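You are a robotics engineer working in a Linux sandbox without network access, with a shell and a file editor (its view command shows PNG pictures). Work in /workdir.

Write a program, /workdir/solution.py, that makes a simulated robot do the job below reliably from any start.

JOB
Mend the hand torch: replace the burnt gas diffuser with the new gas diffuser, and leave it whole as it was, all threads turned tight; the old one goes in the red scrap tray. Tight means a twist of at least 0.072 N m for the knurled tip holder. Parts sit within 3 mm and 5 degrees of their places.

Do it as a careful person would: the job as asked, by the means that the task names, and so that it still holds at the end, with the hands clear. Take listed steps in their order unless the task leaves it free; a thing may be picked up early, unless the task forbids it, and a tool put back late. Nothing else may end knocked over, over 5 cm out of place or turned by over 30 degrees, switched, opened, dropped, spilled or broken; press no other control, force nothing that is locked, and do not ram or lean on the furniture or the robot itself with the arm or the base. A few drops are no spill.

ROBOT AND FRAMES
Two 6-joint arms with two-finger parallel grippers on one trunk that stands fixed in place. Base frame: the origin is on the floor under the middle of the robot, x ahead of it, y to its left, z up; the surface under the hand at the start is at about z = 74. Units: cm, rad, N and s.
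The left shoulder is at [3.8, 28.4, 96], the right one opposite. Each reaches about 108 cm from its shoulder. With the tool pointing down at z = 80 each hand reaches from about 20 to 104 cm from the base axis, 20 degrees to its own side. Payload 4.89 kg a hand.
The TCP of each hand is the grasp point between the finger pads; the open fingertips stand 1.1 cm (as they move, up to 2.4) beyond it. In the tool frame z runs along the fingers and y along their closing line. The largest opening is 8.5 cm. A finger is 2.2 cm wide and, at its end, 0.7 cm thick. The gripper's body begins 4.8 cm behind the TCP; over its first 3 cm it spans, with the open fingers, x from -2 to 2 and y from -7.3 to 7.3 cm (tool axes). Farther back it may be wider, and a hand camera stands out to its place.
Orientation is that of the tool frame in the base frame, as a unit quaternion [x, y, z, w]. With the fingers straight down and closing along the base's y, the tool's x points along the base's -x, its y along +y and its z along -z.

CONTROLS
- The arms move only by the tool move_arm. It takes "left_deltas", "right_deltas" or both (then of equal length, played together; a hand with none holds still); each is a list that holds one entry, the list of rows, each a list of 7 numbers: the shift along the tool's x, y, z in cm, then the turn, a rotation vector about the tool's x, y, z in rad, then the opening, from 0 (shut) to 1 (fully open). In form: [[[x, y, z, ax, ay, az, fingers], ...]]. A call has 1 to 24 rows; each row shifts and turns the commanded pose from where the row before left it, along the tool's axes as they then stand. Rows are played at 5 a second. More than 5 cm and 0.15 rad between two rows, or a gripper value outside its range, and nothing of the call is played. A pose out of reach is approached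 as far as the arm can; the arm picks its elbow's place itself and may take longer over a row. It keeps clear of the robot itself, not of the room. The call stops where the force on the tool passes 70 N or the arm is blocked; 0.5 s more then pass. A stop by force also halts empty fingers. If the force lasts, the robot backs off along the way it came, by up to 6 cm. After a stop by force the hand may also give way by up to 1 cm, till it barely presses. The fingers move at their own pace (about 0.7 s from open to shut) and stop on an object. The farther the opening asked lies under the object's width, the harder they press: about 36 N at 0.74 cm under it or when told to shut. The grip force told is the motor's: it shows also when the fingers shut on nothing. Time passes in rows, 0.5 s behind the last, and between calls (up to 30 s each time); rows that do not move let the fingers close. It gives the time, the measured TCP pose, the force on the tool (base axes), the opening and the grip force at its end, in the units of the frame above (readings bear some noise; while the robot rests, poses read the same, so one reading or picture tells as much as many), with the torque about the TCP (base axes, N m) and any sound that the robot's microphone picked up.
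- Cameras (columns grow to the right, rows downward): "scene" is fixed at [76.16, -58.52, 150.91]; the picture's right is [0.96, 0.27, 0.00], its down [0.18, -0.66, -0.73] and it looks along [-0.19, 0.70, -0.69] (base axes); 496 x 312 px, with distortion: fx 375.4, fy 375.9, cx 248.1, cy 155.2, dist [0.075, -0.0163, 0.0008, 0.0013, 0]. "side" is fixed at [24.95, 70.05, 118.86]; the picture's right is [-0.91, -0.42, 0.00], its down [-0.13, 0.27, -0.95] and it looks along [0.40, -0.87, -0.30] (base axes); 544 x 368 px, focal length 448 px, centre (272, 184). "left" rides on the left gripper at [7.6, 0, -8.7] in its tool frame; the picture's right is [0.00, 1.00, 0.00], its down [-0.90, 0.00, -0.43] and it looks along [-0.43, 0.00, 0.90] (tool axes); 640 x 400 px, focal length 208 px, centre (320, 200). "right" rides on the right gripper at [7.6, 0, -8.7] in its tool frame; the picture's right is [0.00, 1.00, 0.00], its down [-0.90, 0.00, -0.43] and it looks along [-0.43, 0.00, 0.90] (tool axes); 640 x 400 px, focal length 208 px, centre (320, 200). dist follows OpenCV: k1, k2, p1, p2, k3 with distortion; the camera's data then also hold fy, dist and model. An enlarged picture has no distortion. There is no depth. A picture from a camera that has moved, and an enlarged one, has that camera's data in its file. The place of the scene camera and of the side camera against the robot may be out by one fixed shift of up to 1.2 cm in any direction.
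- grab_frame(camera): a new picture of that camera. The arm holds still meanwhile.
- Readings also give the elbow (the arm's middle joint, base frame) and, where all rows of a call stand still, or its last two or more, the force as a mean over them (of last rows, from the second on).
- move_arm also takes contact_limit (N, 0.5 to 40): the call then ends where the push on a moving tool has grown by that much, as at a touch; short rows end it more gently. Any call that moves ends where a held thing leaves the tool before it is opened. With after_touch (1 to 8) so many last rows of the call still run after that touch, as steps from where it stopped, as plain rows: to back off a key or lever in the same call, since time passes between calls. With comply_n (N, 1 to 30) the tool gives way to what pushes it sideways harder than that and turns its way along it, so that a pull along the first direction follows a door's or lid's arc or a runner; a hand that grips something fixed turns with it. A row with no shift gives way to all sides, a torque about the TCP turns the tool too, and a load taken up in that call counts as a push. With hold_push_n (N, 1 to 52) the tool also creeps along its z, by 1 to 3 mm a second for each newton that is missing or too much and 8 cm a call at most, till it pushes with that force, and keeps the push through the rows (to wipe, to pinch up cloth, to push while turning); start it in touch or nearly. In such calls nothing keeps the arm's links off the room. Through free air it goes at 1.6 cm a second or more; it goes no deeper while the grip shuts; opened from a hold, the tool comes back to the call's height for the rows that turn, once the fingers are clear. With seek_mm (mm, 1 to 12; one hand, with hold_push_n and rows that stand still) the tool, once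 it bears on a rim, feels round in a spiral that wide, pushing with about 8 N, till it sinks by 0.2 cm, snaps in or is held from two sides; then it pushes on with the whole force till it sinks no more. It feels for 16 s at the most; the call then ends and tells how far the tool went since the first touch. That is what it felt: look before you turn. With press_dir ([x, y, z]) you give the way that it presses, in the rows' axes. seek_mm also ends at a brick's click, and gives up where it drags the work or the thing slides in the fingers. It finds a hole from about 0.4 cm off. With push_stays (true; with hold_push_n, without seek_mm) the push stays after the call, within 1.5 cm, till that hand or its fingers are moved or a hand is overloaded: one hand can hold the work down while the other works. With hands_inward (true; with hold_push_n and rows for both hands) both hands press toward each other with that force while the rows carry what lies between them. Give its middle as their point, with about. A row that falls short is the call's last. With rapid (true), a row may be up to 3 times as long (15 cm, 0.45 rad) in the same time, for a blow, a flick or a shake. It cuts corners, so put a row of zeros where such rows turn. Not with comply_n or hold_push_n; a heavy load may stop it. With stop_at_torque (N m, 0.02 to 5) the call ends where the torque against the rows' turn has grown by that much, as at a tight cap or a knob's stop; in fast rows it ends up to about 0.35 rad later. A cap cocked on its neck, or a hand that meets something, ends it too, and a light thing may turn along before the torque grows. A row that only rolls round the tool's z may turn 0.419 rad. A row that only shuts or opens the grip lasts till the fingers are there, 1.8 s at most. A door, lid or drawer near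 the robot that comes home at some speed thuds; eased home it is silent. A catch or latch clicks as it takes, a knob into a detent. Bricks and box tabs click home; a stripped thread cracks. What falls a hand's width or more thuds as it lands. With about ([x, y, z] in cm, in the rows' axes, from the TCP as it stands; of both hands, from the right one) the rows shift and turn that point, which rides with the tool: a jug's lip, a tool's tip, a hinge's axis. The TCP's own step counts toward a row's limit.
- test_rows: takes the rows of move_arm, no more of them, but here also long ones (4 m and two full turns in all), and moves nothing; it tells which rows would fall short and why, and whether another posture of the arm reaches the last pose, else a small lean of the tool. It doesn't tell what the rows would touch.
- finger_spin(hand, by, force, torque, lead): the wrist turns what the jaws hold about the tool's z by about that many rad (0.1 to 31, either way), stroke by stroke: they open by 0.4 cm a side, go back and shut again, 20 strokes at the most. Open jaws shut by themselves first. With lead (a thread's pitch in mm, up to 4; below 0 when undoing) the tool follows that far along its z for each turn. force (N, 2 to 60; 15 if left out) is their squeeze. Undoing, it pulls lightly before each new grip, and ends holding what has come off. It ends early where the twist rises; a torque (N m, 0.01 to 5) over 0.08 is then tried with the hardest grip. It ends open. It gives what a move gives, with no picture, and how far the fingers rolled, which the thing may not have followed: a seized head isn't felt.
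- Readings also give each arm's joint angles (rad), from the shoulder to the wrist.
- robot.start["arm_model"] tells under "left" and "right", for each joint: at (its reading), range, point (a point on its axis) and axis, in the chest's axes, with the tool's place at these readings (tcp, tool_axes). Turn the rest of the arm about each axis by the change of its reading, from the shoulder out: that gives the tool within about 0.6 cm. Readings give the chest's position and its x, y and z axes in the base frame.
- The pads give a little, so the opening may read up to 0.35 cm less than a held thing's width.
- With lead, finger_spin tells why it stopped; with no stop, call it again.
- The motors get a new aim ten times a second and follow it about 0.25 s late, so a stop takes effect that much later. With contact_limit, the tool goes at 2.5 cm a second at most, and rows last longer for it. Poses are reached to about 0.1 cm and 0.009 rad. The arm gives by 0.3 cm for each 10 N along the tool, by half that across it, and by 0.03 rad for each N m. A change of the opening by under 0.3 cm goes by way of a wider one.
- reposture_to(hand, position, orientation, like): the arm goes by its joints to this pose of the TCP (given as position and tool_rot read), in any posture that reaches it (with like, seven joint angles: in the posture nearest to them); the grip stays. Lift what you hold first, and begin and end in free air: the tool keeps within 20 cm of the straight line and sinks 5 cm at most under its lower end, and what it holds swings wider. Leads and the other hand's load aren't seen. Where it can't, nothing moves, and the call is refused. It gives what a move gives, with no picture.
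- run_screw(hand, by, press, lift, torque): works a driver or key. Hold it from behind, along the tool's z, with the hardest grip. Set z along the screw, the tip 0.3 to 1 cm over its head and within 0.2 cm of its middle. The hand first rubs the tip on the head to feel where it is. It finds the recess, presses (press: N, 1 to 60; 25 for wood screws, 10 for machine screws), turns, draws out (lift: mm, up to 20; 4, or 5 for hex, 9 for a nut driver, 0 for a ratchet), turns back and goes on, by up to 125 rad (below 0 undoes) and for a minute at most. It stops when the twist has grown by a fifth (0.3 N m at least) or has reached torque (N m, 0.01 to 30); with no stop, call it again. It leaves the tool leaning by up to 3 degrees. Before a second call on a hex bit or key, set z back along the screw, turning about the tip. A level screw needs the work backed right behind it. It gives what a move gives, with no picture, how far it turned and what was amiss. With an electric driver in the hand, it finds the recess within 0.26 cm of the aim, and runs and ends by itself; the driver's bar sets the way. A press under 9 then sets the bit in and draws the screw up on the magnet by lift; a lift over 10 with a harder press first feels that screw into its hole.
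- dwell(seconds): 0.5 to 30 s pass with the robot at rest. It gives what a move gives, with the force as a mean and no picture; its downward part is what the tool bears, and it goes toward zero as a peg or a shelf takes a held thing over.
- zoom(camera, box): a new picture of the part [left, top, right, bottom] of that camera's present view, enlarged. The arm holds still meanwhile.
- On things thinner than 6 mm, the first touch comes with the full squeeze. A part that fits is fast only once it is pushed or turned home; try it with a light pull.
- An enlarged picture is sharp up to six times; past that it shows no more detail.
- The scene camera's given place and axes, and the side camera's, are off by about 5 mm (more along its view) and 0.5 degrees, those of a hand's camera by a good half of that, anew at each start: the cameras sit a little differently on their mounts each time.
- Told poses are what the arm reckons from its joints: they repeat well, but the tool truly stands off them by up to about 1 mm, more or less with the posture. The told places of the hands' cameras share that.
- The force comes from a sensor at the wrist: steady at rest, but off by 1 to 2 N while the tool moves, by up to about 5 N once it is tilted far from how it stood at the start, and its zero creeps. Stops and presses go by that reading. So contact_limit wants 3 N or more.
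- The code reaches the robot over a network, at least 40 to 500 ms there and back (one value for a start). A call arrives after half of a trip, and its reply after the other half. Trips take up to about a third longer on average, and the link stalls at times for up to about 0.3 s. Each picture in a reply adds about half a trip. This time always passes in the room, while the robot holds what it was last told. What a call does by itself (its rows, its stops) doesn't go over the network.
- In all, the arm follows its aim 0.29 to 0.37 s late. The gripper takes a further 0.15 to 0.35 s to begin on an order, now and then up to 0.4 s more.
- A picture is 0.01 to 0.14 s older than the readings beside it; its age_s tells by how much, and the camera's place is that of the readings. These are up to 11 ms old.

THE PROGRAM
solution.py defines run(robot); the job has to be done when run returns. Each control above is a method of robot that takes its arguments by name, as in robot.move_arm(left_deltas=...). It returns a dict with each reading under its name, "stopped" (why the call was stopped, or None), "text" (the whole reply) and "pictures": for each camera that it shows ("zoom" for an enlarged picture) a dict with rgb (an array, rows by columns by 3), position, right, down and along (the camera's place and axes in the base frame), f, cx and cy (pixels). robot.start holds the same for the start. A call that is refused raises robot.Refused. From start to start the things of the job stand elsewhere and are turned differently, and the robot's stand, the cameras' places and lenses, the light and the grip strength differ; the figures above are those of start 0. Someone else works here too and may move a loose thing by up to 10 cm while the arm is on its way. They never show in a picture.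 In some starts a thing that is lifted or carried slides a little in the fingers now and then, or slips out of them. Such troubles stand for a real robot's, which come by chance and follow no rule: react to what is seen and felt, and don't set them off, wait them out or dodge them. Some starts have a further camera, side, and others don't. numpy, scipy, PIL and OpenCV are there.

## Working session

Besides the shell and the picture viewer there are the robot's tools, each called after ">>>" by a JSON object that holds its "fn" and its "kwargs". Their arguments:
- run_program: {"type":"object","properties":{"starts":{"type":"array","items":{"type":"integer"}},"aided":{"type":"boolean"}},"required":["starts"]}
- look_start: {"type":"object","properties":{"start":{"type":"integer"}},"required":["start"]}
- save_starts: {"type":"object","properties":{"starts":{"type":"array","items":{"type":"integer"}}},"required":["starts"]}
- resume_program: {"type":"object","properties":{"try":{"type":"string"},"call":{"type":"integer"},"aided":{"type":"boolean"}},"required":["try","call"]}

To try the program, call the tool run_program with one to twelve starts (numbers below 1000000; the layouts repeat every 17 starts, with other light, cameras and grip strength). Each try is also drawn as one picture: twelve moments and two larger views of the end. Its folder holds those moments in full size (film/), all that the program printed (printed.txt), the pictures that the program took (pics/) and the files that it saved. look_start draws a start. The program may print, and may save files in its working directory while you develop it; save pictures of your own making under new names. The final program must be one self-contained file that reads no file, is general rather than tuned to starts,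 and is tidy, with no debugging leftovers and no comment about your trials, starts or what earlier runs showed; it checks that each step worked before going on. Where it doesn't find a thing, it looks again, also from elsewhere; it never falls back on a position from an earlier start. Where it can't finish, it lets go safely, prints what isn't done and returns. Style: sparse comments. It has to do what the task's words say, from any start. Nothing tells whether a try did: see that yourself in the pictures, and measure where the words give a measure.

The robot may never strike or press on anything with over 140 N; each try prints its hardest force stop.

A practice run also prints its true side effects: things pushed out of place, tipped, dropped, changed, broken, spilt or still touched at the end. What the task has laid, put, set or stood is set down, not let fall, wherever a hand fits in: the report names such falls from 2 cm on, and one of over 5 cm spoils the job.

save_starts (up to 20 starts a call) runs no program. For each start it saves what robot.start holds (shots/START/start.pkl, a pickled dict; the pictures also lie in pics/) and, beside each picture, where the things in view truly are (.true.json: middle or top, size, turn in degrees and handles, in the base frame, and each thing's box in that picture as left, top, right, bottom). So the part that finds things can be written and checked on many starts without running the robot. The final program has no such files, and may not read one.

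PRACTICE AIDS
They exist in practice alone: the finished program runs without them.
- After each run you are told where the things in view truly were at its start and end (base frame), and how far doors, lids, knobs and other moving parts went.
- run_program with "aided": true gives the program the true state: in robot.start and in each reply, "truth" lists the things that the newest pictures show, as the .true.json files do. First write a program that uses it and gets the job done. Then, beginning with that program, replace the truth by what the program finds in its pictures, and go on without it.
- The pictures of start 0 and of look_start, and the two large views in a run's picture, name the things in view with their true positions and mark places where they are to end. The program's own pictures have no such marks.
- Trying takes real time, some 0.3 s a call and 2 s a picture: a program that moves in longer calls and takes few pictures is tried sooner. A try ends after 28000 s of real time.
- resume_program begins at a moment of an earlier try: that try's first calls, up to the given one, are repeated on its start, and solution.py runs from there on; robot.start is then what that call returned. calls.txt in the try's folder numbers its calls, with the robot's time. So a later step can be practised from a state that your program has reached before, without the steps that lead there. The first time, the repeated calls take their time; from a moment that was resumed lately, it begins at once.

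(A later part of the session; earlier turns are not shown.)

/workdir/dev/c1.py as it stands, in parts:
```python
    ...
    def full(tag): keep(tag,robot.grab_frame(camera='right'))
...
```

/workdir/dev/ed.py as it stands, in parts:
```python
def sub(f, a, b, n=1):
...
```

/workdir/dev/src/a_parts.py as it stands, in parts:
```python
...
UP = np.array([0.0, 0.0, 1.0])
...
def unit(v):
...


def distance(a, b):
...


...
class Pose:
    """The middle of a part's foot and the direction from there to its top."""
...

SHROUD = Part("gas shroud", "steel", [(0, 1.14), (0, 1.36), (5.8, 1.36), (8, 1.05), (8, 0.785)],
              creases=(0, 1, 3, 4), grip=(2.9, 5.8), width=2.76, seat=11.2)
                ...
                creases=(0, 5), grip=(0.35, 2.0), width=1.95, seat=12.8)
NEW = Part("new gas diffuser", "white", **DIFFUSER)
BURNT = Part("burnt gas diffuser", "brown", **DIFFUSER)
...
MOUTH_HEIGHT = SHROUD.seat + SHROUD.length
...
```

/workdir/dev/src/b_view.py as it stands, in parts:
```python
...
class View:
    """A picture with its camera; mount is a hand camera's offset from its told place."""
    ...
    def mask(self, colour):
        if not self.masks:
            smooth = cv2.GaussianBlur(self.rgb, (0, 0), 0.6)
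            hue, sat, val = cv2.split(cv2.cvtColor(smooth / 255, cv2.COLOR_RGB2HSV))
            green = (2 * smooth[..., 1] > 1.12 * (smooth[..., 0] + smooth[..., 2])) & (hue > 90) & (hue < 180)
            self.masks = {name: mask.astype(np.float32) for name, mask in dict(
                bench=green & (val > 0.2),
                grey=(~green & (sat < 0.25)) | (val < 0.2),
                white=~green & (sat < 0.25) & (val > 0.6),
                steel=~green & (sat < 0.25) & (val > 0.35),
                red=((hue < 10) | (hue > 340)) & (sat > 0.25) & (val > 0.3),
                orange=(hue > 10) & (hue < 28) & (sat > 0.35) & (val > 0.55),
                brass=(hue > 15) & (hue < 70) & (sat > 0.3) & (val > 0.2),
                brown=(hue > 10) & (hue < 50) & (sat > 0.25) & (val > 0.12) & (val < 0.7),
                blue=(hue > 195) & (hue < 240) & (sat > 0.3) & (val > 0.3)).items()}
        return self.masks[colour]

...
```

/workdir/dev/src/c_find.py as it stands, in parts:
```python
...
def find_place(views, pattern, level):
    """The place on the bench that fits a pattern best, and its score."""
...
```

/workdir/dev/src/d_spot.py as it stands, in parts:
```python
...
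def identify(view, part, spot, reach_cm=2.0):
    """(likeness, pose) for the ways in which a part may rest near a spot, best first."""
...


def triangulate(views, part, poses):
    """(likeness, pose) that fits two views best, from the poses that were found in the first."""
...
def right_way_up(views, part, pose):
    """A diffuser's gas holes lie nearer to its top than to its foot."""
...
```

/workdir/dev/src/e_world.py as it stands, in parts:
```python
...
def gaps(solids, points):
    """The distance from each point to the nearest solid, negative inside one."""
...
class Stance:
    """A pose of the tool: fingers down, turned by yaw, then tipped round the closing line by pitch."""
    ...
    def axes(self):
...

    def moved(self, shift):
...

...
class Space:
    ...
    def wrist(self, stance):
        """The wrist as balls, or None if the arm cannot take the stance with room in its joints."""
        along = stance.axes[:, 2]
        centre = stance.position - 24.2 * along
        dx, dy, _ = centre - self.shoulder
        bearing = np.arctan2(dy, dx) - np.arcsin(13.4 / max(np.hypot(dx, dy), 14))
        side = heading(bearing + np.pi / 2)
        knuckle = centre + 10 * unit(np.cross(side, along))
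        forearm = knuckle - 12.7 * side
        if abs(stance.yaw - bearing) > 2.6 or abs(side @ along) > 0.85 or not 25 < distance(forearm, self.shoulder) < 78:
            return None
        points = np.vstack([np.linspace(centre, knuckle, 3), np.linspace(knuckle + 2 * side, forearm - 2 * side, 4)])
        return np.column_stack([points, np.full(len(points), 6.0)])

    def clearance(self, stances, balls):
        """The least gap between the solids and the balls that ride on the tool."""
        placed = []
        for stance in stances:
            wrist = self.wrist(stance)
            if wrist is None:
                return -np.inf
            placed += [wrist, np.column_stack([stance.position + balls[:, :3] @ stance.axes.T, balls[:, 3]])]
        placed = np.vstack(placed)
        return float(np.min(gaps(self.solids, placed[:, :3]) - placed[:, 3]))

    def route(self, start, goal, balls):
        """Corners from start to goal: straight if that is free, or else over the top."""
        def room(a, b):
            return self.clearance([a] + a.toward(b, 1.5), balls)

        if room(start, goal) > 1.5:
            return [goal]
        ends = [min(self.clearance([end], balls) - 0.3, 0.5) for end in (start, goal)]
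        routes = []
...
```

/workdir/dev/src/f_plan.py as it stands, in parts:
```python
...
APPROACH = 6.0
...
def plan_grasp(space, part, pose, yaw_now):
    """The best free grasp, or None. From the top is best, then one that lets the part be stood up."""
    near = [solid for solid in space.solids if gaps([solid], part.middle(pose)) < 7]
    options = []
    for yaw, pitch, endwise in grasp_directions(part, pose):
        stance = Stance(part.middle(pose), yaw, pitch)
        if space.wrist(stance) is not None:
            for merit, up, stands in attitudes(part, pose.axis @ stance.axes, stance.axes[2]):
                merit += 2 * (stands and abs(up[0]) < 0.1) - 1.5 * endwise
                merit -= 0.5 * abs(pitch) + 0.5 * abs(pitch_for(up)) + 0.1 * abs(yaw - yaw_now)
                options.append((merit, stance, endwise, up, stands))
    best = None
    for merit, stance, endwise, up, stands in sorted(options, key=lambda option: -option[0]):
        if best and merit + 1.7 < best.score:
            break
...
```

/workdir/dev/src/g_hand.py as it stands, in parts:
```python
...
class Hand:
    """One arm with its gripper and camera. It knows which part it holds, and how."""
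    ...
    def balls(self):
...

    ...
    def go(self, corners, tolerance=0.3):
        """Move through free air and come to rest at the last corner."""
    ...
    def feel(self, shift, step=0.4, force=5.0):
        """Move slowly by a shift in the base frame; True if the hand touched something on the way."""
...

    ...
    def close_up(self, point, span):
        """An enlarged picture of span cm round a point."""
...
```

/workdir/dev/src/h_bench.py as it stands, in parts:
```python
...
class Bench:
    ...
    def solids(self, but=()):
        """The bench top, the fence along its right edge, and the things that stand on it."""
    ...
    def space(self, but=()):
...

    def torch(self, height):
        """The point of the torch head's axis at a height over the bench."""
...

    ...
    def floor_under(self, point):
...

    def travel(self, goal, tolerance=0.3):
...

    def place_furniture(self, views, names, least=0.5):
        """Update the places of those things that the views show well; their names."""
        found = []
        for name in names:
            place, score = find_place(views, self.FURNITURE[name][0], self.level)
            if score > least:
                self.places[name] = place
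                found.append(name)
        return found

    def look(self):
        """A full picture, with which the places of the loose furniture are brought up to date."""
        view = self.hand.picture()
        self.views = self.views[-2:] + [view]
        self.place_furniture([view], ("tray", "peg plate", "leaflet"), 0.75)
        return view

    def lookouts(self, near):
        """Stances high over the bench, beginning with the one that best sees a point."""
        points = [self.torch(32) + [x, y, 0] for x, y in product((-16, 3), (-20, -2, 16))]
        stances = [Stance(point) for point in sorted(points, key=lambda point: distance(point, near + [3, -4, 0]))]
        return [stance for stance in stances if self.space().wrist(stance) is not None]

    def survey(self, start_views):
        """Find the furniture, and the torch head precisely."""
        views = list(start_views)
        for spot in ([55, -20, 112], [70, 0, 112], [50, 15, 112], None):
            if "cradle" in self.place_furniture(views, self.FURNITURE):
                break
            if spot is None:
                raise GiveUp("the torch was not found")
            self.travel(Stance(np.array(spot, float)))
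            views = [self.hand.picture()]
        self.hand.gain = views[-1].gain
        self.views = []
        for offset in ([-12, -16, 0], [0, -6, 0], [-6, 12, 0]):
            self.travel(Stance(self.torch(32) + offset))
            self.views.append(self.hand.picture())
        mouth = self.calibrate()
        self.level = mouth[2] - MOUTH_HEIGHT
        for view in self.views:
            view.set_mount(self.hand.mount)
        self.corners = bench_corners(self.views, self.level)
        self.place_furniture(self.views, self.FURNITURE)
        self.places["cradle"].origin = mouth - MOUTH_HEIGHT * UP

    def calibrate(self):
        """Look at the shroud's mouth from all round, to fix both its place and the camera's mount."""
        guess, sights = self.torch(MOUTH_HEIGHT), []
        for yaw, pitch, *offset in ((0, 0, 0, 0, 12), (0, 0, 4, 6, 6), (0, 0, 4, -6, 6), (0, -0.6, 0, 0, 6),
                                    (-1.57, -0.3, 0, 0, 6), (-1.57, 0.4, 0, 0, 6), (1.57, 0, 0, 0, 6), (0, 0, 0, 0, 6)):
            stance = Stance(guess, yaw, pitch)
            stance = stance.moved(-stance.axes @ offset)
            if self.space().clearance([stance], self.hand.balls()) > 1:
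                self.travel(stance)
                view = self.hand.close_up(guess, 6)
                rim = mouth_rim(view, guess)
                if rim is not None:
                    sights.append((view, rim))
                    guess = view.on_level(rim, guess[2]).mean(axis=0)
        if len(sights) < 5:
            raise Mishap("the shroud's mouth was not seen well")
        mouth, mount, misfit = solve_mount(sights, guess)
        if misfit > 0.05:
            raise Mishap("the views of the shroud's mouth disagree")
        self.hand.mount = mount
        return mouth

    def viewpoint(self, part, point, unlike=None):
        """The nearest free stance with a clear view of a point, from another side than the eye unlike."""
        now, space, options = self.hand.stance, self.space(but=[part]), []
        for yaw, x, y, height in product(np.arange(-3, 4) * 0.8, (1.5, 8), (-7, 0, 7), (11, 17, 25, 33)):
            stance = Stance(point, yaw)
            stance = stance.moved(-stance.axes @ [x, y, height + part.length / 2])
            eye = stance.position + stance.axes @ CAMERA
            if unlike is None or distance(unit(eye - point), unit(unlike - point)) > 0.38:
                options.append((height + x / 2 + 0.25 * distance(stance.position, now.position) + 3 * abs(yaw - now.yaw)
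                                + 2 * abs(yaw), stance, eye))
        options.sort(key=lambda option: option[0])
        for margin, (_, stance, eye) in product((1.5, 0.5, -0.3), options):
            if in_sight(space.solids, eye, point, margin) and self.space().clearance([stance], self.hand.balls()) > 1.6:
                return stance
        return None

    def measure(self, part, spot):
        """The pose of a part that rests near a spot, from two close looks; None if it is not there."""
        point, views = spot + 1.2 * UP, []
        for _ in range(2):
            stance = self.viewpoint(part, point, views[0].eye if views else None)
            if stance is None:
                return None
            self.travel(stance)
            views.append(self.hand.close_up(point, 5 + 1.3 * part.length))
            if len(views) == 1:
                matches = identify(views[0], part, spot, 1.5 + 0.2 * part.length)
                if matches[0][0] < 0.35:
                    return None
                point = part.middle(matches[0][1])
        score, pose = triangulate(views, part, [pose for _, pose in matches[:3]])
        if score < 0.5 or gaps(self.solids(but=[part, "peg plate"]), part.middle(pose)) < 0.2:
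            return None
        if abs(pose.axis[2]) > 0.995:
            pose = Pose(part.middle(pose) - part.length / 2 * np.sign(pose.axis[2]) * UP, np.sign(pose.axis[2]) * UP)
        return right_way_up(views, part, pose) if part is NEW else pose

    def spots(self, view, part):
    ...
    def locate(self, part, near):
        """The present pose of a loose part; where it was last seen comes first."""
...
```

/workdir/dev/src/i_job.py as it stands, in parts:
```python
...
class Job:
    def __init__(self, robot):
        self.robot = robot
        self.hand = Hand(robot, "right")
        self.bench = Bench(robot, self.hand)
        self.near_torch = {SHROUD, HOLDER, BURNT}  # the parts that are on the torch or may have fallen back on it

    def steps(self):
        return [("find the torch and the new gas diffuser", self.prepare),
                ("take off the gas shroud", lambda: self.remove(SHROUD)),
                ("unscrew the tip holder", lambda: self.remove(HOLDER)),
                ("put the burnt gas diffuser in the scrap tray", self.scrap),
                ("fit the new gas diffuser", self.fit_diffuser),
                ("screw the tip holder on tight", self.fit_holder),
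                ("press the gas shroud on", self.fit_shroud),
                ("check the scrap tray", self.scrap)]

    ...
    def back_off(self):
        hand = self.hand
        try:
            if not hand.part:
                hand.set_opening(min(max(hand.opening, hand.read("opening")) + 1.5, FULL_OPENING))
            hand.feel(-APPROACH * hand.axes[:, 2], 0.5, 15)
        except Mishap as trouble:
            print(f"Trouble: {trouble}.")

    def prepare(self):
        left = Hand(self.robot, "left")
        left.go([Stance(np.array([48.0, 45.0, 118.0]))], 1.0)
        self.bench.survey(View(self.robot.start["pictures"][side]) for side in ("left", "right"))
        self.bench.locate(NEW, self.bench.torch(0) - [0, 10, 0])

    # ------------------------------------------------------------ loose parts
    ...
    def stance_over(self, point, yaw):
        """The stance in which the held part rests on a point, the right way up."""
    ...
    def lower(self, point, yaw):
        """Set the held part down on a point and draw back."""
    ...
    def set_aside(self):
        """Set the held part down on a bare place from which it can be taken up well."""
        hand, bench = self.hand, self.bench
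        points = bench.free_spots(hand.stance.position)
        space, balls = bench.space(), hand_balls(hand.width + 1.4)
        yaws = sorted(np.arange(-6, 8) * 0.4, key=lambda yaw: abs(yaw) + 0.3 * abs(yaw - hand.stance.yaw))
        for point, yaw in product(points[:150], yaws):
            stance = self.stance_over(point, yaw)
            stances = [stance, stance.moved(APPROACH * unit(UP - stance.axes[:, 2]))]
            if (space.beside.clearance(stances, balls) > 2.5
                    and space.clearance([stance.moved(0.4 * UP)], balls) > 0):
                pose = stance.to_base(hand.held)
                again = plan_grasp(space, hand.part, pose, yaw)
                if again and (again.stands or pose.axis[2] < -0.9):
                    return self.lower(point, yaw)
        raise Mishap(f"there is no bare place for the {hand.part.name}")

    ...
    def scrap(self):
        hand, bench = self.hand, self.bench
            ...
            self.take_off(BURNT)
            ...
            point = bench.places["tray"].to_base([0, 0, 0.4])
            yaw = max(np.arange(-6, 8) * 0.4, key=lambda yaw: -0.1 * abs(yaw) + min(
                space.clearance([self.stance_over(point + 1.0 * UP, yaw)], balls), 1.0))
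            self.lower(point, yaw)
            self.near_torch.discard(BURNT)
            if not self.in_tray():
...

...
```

View /tmp/m.png

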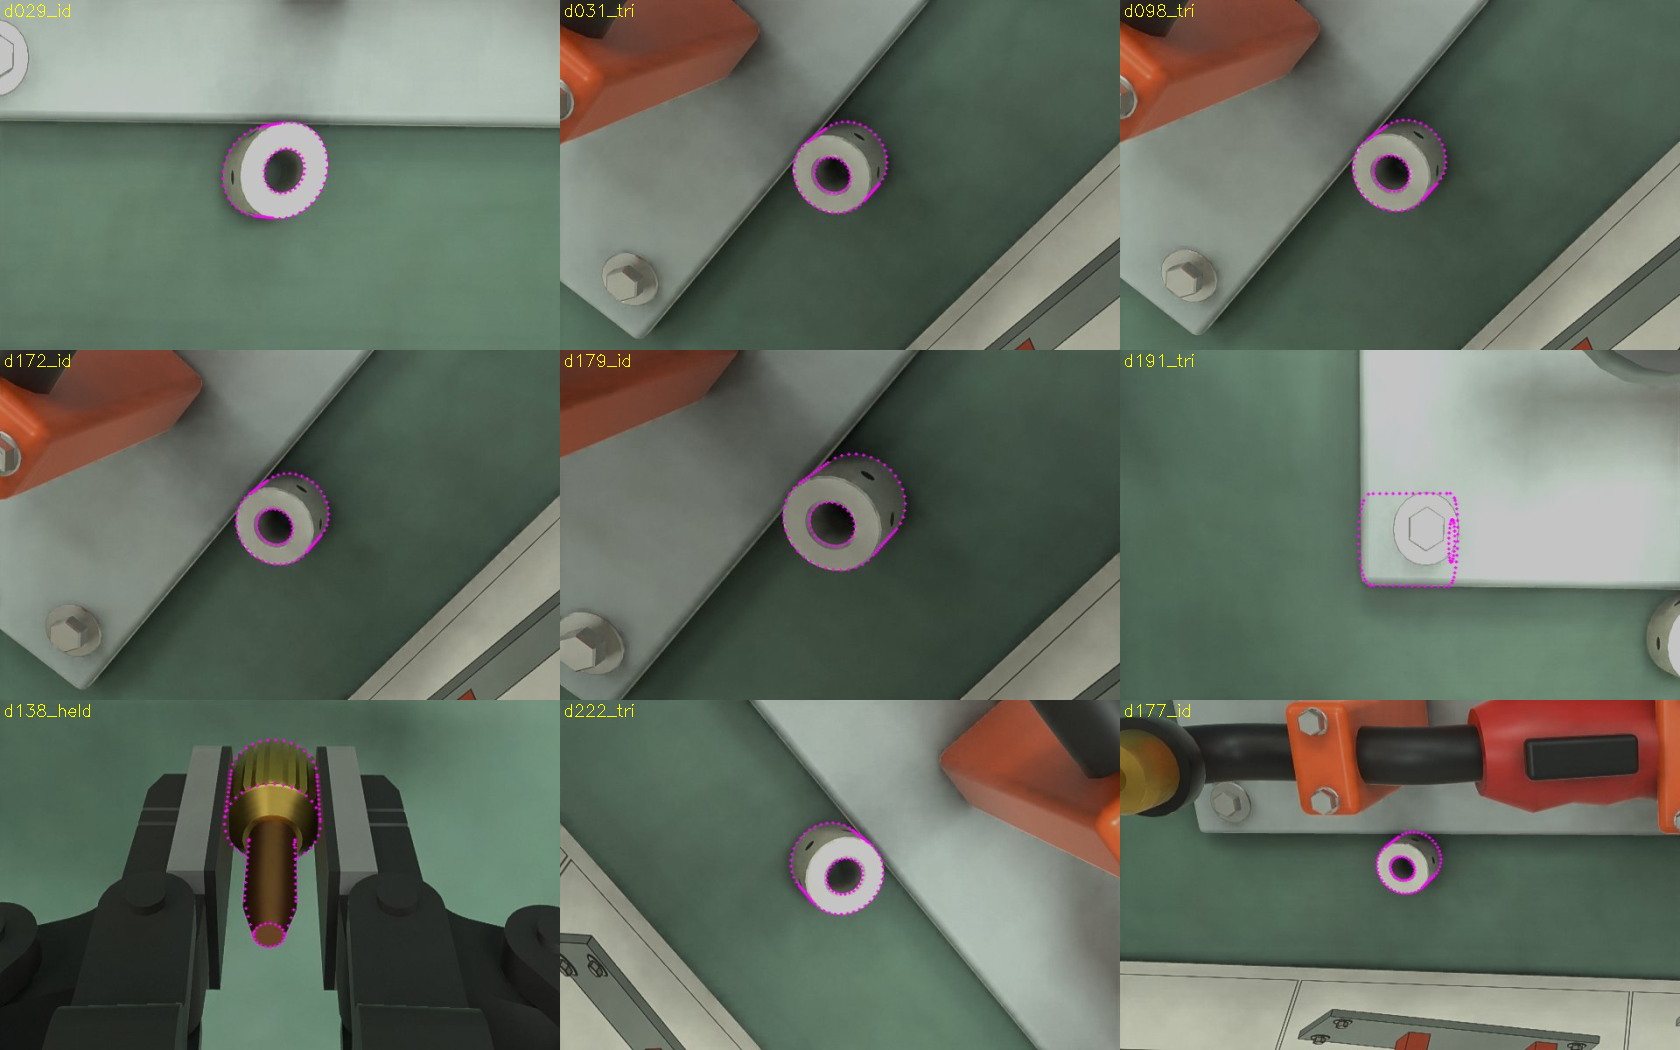

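```bash
cd /workdir/dev; python3 - <<'E'
from ed import sub
sub('b_view.py','''                steel=~green & (sat < 0.25) & (val > 0.35),
''','''                pale=~green & (sat < 0.25) & (val > 0.28),
''')
sub('a_parts.py','"gas shroud", "steel"','"gas shroud", "pale"')
sub('a_parts.py','"new gas diffuser", "white"','"new gas diffuser", "pale"')
sub('e_world.py','''        """The wrist as balls, or None if the arm cannot take the stance with room in its joints."""
''','''        """Points along the wrist, the forearm's end, and how far the last two joints are turned."""
''')
sub('e_world.py','''        if abs(stance.yaw - bearing) > 2.6 or abs(side @ along) > 0.85 or not 25 < distance(forearm, self.shoulder) < 78:
            return None
        points = np.vstack([np.linspace(centre, knuckle, 3), np.linspace(knuckle + 2 * side, forearm - 2 * side, 4)])
        return np.column_stack([points, np.full(len(points), 6.0)])

    def clearance(self, stances, balls):
        """The least gap between the solids and the balls that ride on the tool."""
        placed = []
        for stance in stances:
            wrist = self.wrist(stance)
            if wrist is None:
                return -np.inf
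            placed += [wrist, np.column_stack([stance.position + balls[:, :3] @ stance.axes.T, balls[:, 3]])]
        placed = np.vstack(placed)
        return float(np.min(gaps(self.solids, placed[:, :3]) - placed[:, 3]))
''','''        points = np.vstack([np.linspace(centre, knuckle, 3), np.linspace(knuckle + 2 * side, forearm - 2 * side, 4)])
        return points, forearm, abs(np.arcsin(side @ along)), abs(stance.yaw - bearing)

    def reaches(self, stance):
        """Whether the arm can take a stance with room in its joints."""
        _, forearm, bend, roll = self.wrist(stance)
        return bend < 1.0 and roll < 2.6 and 25 < distance(forearm, self.shoulder) < 79

    def clearance(self, stances, balls):
        """The least gap between the solids and the wrist or the balls that ride on the tool."""
        points, radii = [], []
        for stance in stances:
            wrist, forearm, _, _ = self.wrist(stance)
            if distance(forearm, self.shoulder) > 82:
                return -np.inf
            points += [wrist, stance.position + balls[:, :3] @ stance.axes.T]
            radii += [np.full(len(wrist), 6.0), balls[:, 3]]
        return float(np.min(gaps(self.solids, np.vstack(points)) - np.concatenate(radii)))

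    def fits(self, stance, balls, gap):
        return self.reaches(stance) and self.clearance([stance], balls) > gap
''')
sub('f_plan.py','if space.wrist(stance) is not None:','if space.reaches(stance):')
sub('h_bench.py','''        points = [self.torch(32) + [x, y, 0] for x, y in product((-16, 3), (-20, -2, 16))]
        stances = [Stance(point) for point in sorted(points, key=lambda point: distance(point, near + [3, -4, 0]))]
        return [stance for stance in stances if self.space().wrist(stance) is not None]
''','''        stances = [self.lookout(x, y) for x, y in product((-16, 3), (-20, -2, 16))]
        return sorted(stances, key=lambda stance: distance(stance.position, near + [3, -4, 0]))
''')
sub('h_bench.py','''    def lookouts(self, near):
        """Stances high over the bench, beginning with the one that best sees a point."""
''','''    def lookout(self, x, y):
        """A stance high over the bench, about x and y from the torch head."""
        stances = [Stance(self.torch(32) + [x - back, y, 0]) for back in range(0, 30, 2)]
        return next(filter(self.space().reaches, stances), stances[-1])

    def lookouts(self, near):
        """All the lookouts, beginning with the one that best sees a point."""
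''')
sub('h_bench.py','''        for offset in ([-12, -16, 0], [0, -6, 0], [-6, 12, 0]):
            self.travel(Stance(self.torch(32) + offset))
''','''        for x, y in ((-12, -16), (0, -6), (-6, 12)):
            self.travel(self.lookout(x, y))
''')
sub('h_bench.py','''            if self.space().clearance([stance], self.hand.balls()) > 1:''','''            if self.space().fits(stance, self.hand.balls(), 1):''')
sub('h_bench.py','''    def place_furniture(self, views, names, least=0.5):''','''    def place_furniture(self, views, names):''')
sub('h_bench.py','''            if score > least:''','''            if score > 0.5:''')
sub('h_bench.py','''        """A full picture, with which the places of the loose furniture are brought up to date."""
''','''        """A full picture; loose furniture that it shows elsewhere gets its new place."""
''')
sub('h_bench.py','''        self.place_furniture([view], ("tray", "peg plate", "leaflet"), 0.75)
''','''        for name in ("tray", "peg plate", "leaflet"):
            place, score = find_place([view], self.FURNITURE[name][0], self.level)
            if score > 0.75 and (name not in self.places or distance(place.origin, self.places[name].origin) > 1.5):
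                self.places[name] = place
''')
sub('h_bench.py','''    def viewpoint(self, part, point, unlike=None):
        """The nearest free stance with a clear view of a point, from another side than the eye unlike."""
''','''    def viewpoint(self, part, point, views):
        """The nearest free stance with a clear view of a point, from another side than the views had."""
''')
sub('h_bench.py','''            if unlike is None or distance(unit(eye - point), unit(unlike - point)) > 0.38:''','''            if all(distance(unit(eye - point), unit(view.eye - point)) > 0.38 for view in views):''')
sub('h_bench.py','''and self.space().clearance([stance], self.hand.balls()) > 1.6:''','''and self.space().fits(stance, self.hand.balls(), 1.6):''')
sub('h_bench.py','''        point, views = spot + 1.2 * UP, []
        for _ in range(2):
            stance = self.viewpoint(part, point, views[0].eye if views else None)
            if stance is None:
                return None
            self.travel(stance)
            views.append(self.hand.close_up(point, 5 + 1.3 * part.length))
            if len(views) == 1:
                matches = identify(views[0], part, spot, 1.5 + 0.2 * part.length)
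                if matches[0][0] < 0.35:
                    return None
                point = part.middle(matches[0][1])
        score, pose = triangulate(views, part, [pose for _, pose in matches[:3]])
        if score < 0.5 or gaps(self.solids(but=[part, "peg plate"]), part.middle(pose)) < 0.2:
            return None
        if abs(pose.axis[2]) > 0.995:
            pose = Pose(part.middle(pose) - part.length / 2 * np.sign(pose.axis[2]) * UP, np.sign(pose.axis[2]) * UP)
        return right_way_up(views, part, pose) if part is NEW else pose
''','''        point, views, matches = spot + 1.2 * UP, [], []
        while len(views) < 2 or (len(views) < 4 and matches[0][0] > 0.6):
            stance = self.viewpoint(part, point, views)
            if stance is None:
                break
            self.travel(stance)
            views.append(self.hand.close_up(point, 5 + 1.3 * part.length))
            if not matches:
                matches = identify(views[0], part, spot, 1.5 + 0.2 * part.length)
                if matches[0][0] < 0.35:
                    break
                point = part.middle(matches[0][1])
                continue
            pair = [views[0], views[-1]]
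            score, pose = triangulate(pair, part, [pose for _, pose in matches[:3]])
            middle = part.middle(pose)
            if score > 0.55 and middle[2] > self.floor_under(middle)[2] + 0.6 * part.radius:
                if abs(pose.axis[2]) > 0.995:
                    axis = np.sign(pose.axis[2]) * UP
                    pose = Pose(middle - part.length / 2 * axis, axis)
                return right_way_up(pair, part, pose) if part is NEW else pose
        return None
''')
sub('i_job.py','''        self.hand = Hand(robot, "right")
''','''        self.hand, self.idle_hand = Hand(robot, "right"), Hand(robot, "left")
''')
sub('i_job.py','''        left = Hand(self.robot, "left")
        left.go([Stance(np.array([48.0, 45.0, 118.0]))], 1.0)
        self.bench.survey(View(self.robot.start["pictures"][side]) for side in ("left", "right"))
        self.bench.locate(NEW, self.bench.torch(0) - [0, 10, 0])
''','''        self.idle_hand.go([Stance(np.array([48.0, 45.0, 118.0]))], 1.0)
        self.bench.survey(View(self.robot.start["pictures"][side]) for side in ("left", "right"))
''')
sub('i_job.py','''        return [("find the torch and the new gas diffuser", self.prepare),
''','''        return [("find the torch", self.prepare),
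                ("find the new gas diffuser", lambda: self.bench.locate(NEW, self.bench.torch(0) - [0, 10, 0])),
''')
sub('i_job.py','''            hand.feel(-APPROACH * hand.axes[:, 2], 0.5, 15)
''','''            if hand.stance.position[2] < self.bench.level + MOUTH_HEIGHT + 8:
                hand.feel(-APPROACH * hand.axes[:, 2], 0.5, 15)
''')
sub('i_job.py','''                    and space.clearance([stance.moved(0.4 * UP)], balls) > 0):''','''                    and space.fits(stance.moved(0.4 * UP), balls, 0)):''')
sub('i_job.py','''            yaw = max(np.arange(-6, 8) * 0.4, key=lambda yaw: -0.1 * abs(yaw) + min(
                space.clearance([self.stance_over(point + 1.0 * UP, yaw)], balls), 1.0))
            self.lower(point, yaw)
''','''            stances = filter(space.reaches, (self.stance_over(point + UP, yaw) for yaw in np.arange(-6, 8) * 0.4))
            best = max(stances, key=lambda stance: min(space.clearance([stance], balls), 1.0) - 0.1 * abs(stance.yaw))
            self.lower(point, best.yaw)
''')
E
grep -n "steel\|wrist(" src/*.py; ./build.sh debug.py; python3 t_spots.py | head -12
```

```text
src/e_world.py:156:    def wrist(self, stance):
src/e_world.py:170:        _, forearm, bend, roll = self.wrist(stance)
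src/e_world.py:177:            wrist, forearm, _, _ = self.wrist(stance)
1556 ../solution.py
[[ 37. -56.]
 [110.  63.]]
209_right [ 65.38 -20.12 115.  ]
   gas shroud [[72.0, -12.0], [72.75, -11.0]]
   new gas diffuser [[72.75, -11.0]]
   tip holder [[58.5, 12.5]]
   burnt gas diffuser [[58.75, 12.25]]
217_right [ 65.49  -2.   114.93]
   gas shroud [[71.75, -12.0], [72.5, -13.75]]
   new gas diffuser [[72.5, -13.75]]
   tip holder [[58.75, 12.0]]
   burnt gas diffuser [[58.5, 12.25]]
```

>>> {"fn": "run_program", "kwargs": {"starts": [0,3,7], "aided": true}}

```text
start 0: the program ran to its end; ended at 559 s after 191 calls; force stops 0; side effects: none; picture: runs/015_start0/film.png
truly, at the start (base frame, cm): new gas diffuser middle [63.3, -9.5, 75.0], turned -172.0 degrees; gas shroud middle [65.5, 0.0, 89.2], turned -90.0 degrees; red scrap tray top [53.7, 12.0, 74.4], turned -90.0 degrees; scrap tray middle [53.7, 12.0, 75.2], turned -90.0 degrees
truly, at the end (base frame, cm): new gas diffuser middle [65.5, 0.0, 87.8], turned -127.0 degrees; gas shroud middle [65.5, 0.0, 89.2], turned -85.0 degrees; burnt gas diffuser middle [53.8, 11.9, 75.4], turned -90.0 degrees; red scrap tray top [53.7, 12.0, 74.4], turned -90.0 degrees
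0.08 -0.01] o 1.56 stopped in row 5 (right hand): touch [] {}
[373 #143]  release ('tip holder', array([65.42, -0.12, 89.38]), array([-0.  ,  0.01,  1.  ])) F [-0.3 -0.3  1. ]
[380 #149]  grip tip holder True 1.56 25.2 at [65.42 -0.05 92.05] 0.01 -0.01 held [0.   0.01 2.65]
[445 #150]      finger_spin {'hand': 'right', 'force': 20, 'by': 31, 'lead': 1.25, 'torque': 0.11} p [65.47 -0.05 91.77] F [-0.7  0.   0.5] M [ 0.01 -0.09 -0.01] o 2.48  [] {'fingers rolled': 17.977, 'strokes': 7}
[490 #151]      finger_spin {'hand': 'right', 'force': 20, 'by': 31, 'lead': 1.25, 'torque': 0.11} p [65.48 -0.07 91.69] F [-0.6  0.1  0.5] M [-0.01 -0.08 -0.01] o 2.4 the twist at the wrist rose to the torque asked for [] {'fingers rolled': 7.138, 'strokes': 5}
[490 #151]  release None F [-0.6  0.1  0.5]
[499 #158]   confirm tip holder [65.42 -0.08 88.9 ] [np.float64(0.81), np.float64(0.8)]
[499 #158]   confirm tip holder [65.42 -0.08 88.9 ] [np.float64(0.81), np.float64(0.8)]
[499 #158]   confirm tip holder [65.4  -0.09 89.38] [np.float64(0.39), np.float64(0.43)]
[499 #158] STEP fit_shroud
[503 #160]   identify gas shroud [ 70.05 -19.94  74.1 ] 0.88 [ 69.95 -19.91  78.09] [-0.  0.  1.]
[506 #162]  triangulate gas shroud 0.87 [ 69.95 -19.9   78.12] [-0.  0.  1.] truth (array([ 70. , -19.8,  78. ]), 0)
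[506 #162] located gas shroud [ 69.95 -19.9   78.12] [0. 0. 1.]
[516 #167]  grip gas shroud True 2.76 35.3 at [ 69.99 -19.87  79.16] -0.0 -0.0 held [0.06 0.01 5.04]
[523 #171]  held gas shroud 0.72 prior 0.54 truth (array([65.5, -0.1, 98.5]), 0) seen [65.42 -0.16 98.64] shift [ 0.02 -0.03  0.  ] axis [-0. -0. -1.] was [-0. -0. -1.]
[538 #177]      move_arm {'hold_push_n': 20} p [65.44 -0.07 90.39] F [-3.9 -1.9 18.3] M [-0.14  0.14 -0.02] o 2.76  ['heard: snap'] {}
[538 #177]  release ('gas shroud', array([65.38, -0.08, 85.35]), array([-0., -0.,  1.])) F [-3.9 -1.9 18.3]
[547 #184]   confirm gas shroud [65.43 -0.1  85.3 ] [np.float64(0.9), np.float64(0.87)]
[547 #184]   confirm gas shroud [65.43 -0.1  85.56] [np.float64(0.61), np.float64(0.57)]
[547 #184]   confirm gas shroud [65.43 -0.1  85.77] [np.float64(0.53), np.float64(0.5)]
[547 #184] STEP scrap
[552 #188]   identify burnt gas diffuser [53.69 11.84 74.5 ] 0.91 [53.72 11.84 75.49] [-0.01 -0.    1.  ]
[554 #190]  triangulate burnt gas diffuser 0.91 [53.73 11.84 75.45] [-0.  0.  1.] truth (array([53.8, 11.9, 75.4]), 0)
[554 #190] located burnt gas diffuser [53.73 11.84 75.45] [0. 0. 1.]
The torch is mended.
[559 #191] cpu 32

start 3: the program ran to its end; ended at 1457 s after 627 calls; force stops 0; side effects: none; picture: runs/015_start3/film.png
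truly, at the start (base frame, cm): new gas diffuser middle [71.7, -10.8, 74.9], turned -179.0 degrees; gas shroud middle [70.5, -5.0, 89.2], turned -90.0 degrees; red scrap tray top [58.7, 7.0, 74.4], turned -90.0 degrees; scrap tray middle [58.7, 7.0, 75.2], turned -90.0 degrees
truly, at the end (base frame, cm): new gas diffuser middle [70.5, -5.0, 87.8], turned -156.0 degrees; gas shroud middle [70.5, -5.0, 89.2], turned -145.0 degrees; burnt gas diffuser middle [58.4, 7.0, 75.4], turned -90.0 degrees; red scrap tray top [58.7, 7.0, 74.4], turned -90.0 degrees
rm {'hold_push_n': 10, 'seek_mm': 4} p [71.41 -5.09 93.02] F [-3.   0.2  0.5] M [-0.01 -0.03 -0.03] o 2.67 stopped in row 2 (right hand): it sank and bears again, or is held from two sides [] {'the right tool went since the first touch': [-0.03, 0.04, -2.26]}
[1399 #600]      move_arm {'hold_push_n': 10, 'seek_mm': 4} p [71.07 -5.04 91.73] F [-1.1  0.2  1. ] M [-0.02 -0.15  0.01] o 2.67 stopped in row 2 (right hand): it sank and bears again, or is held from two sides ['heard: snap'] {'the right tool went since the first touch': [-0.36, 0.06, -1.16]}
[1404 #601]      move_arm {'hold_push_n': 10, 'seek_mm': 4} p [71.08 -5.03 91.72] F [-1.4 -0.4  1.4] M [-0.04 -0.13 -0.01] o 2.67 stopped in row 2 (right hand): it sank and bears again, or is held from two sides [] {'the right tool went since the first touch': [0.01, 0.01, -0.01]}
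[1407 #602]      move_arm {} p [ 71.43  -5.09 100.3 ] F [-0.7  0.  -0.3] M [ 0.01 -0.12 -0.04] o 2.67  ['heard: pop'] {}
Trouble: the gas shroud did not go on.
[1414 #606]  held gas shroud 0.39 prior 0.34 truth (array([70.8, -5.1, 97.9]), 1) seen [70.45 -5.12 98.52] shift [-0.01 -0.04 -0.  ] axis [ 0.16  0.01 -0.99] was [ 0.16  0.01 -0.99]
[1425 #611]      move_arm {'contact_limit': 5.0} p [71.43 -5.18 95.26] F [-1.8  0.6  2. ] M [-0.04 -0.08  0.  ] o 2.67 stopped in row 20 (right hand): touch [] {}
[1432 #612]      move_arm {'hold_push_n': 10, 'seek_mm': 4} p [71.09 -5.03 91.68] F [-1.5  0.5  1.1] M [-0.08 -0.14 -0.03] o 2.67 stopped in row 2 (right hand): it sank and bears again, or is held from two sides ['heard: snap'] {'the right tool went since the first touch': [-0.32, 0.13, -3.58]}
[1434 #613]      move_arm {'hold_push_n': 20} p [71.08 -5.04 91.68] F [-0.6 -0.4 20.3] M [-0.22  0.03 -0.01] o 2.67  [] {}
[1434 #613]  release ('gas shroud', array([70.16, -4.97, 85.84]), array([-0.01, -0.  ,  1.  ])) F [-0.6 -0.4 20.3]
[1445 #620]   confirm gas shroud [70.5  -5.11 85.16] [np.float64(0.88), np.float64(0.92)]
[1445 #620]   confirm gas shroud [70.49 -5.11 85.45] [np.float64(0.53), np.float64(0.54)]
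[1445 #620]   confirm gas shroud [70.49 -5.11 85.63] [np.float64(0.47), np.float64(0.49)]
[1445 #620] STEP scrap
[1450 #624]   identify burnt gas diffuser [58.35  6.91 74.42] 0.9 [58.36  6.91 75.41] [-0. -0.  1.]
[1452 #626]  triangulate burnt gas diffuser 0.9 [58.35  6.91 75.4 ] [-0.  0.  1.] truth (array([58.4,  7. , 75.4]), 0)
[1452 #626] located burnt gas diffuser [58.35  6.91 75.4 ] [0. 0. 1.]
The torch is mended.
[1457 #627] cpu 102

start 7: the program ran to its end; ended at 546 s after 201 calls; force stops 0; side effects: none; picture: runs/015_start7/film.png
truly, at the start (base frame, cm): new gas diffuser middle [63.9, -13.6, 75.8], turned 28.0 degrees; gas shroud middle [75.5, 0.0, 89.2], turned -90.0 degrees; red scrap tray top [63.7, 12.0, 74.4], turned -90.0 degrees; scrap tray middle [63.7, 12.0, 75.2], turned -90.0 degrees
truly, at the end (base frame, cm): new gas diffuser middle [75.4, 0.0, 87.8], turned 42.0 degrees; gas shroud middle [75.5, 0.0, 89.2], turned -46.0 degrees; burnt gas diffuser middle [63.4, 11.9, 75.4], turned -90.0 degrees; red scrap tray top [63.7, 12.0, 74.4], turned -90.0 degrees
 -0.2] M [ 0.16 -0.1   0.  ] o 1.6 stopped in row 5 (right hand): touch [] {}
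[363 #149]  release ('tip holder', array([75.47, -0.07, 89.56]), array([0., 0., 1.])) F [-1.4 -1.2 -0.2]
[374 #158]  grip tip holder True 1.56 34.4 at [75.44 -0.08 91.92] 0.01 0.0 held [0.02 0.   2.61]
[436 #159]      finger_spin {'hand': 'right', 'force': 20, 'by': 31, 'lead': 1.25, 'torque': 0.11} p [75.51 -0.07 91.61] F [-0.1 -0.9  0.7] M [0.13 0.01 0.01] o 2.48  [] {'fingers rolled': 17.977, 'strokes': 7}
[482 #160]      finger_spin {'hand': 'right', 'force': 20, 'by': 31, 'lead': 1.25, 'torque': 0.11} p [75.52 -0.05 91.41] F [-0.1 -0.6  0.6] M [ 0.1  -0.01  0.  ] o 2.4 the twist at the wrist rose to the torque asked for [] {'fingers rolled': 7.138, 'strokes': 5}
[482 #160]  release None F [-0.1 -0.6  0.6]
[490 #167]   confirm tip holder [75.42 -0.07 88.79] [np.float64(0.8), np.float64(0.79)]
[490 #167]   confirm tip holder [75.42 -0.07 88.79] [np.float64(0.79), np.float64(0.79)]
[490 #167]   confirm tip holder [75.42 -0.06 89.33] [np.float64(0.4), np.float64(0.44)]
[490 #167] STEP fit_shroud
[493 #169]   identify gas shroud [ 73.98 -12.06  74.01] 0.86 [ 73.97 -12.05  77.99] [ 0. -0.  1.]
[496 #171]  triangulate gas shroud 0.84 [ 73.96 -12.05  78.02] [0. 0. 1.] truth (array([ 74., -12.,  78.]), 0)
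[496 #171] located gas shroud [ 73.96 -12.05  78.02] [0. 0. 1.]
[505 #176]  grip gas shroud True 2.72 38.7 at [ 73.97 -11.99  79.03] -0.79 0.0 held [-0.05  0.    5.01]
[512 #180]  held gas shroud 0.6 prior 0.51 truth (array([75.4,  0. , 98.5]), 0) seen [75.31 -0.05 98.51] shift [ 0.1  -0.01 -0.  ] axis [ 0. -0. -1.] was [ 0. -0. -1.]
[527 #187]      move_arm {'hold_push_n': 20} p [75.41 -0.09 90.27] F [-3.3 -2.2 19.4] M [-0.01  0.16 -0.02] o 2.72  ['heard: snap'] {}
[527 #187]  release ('gas shroud', array([75.37, -0.1 , 85.26]), array([-0.01, -0.  ,  1.  ])) F [-3.3 -2.2 19.4]
[535 #194]   confirm gas shroud [75.44 -0.06 85.19] [np.float64(0.88), np.float64(0.75)]
[535 #194]   confirm gas shroud [75.44 -0.06 85.46] [np.float64(0.54), np.float64(0.48)]
[535 #194]   confirm gas shroud [75.44 -0.06 85.62] [np.float64(0.46), np.float64(0.43)]
[535 #194] STEP scrap
[539 #198]   identify burnt gas diffuser [63.36 11.83 74.41] 0.88 [63.33 11.86 75.39] [-0. -0.  1.]
[542 #200]  triangulate burnt gas diffuser 0.84 [63.34 11.85 75.4 ] [-0.  0.  1.] truth (array([63.4, 11.9, 75.4]), 0)
[542 #200] located burnt gas diffuser [63.34 11.85 75.4 ] [0. 0. 1.]
The torch is mended.
[546 #201] cpu 33
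```

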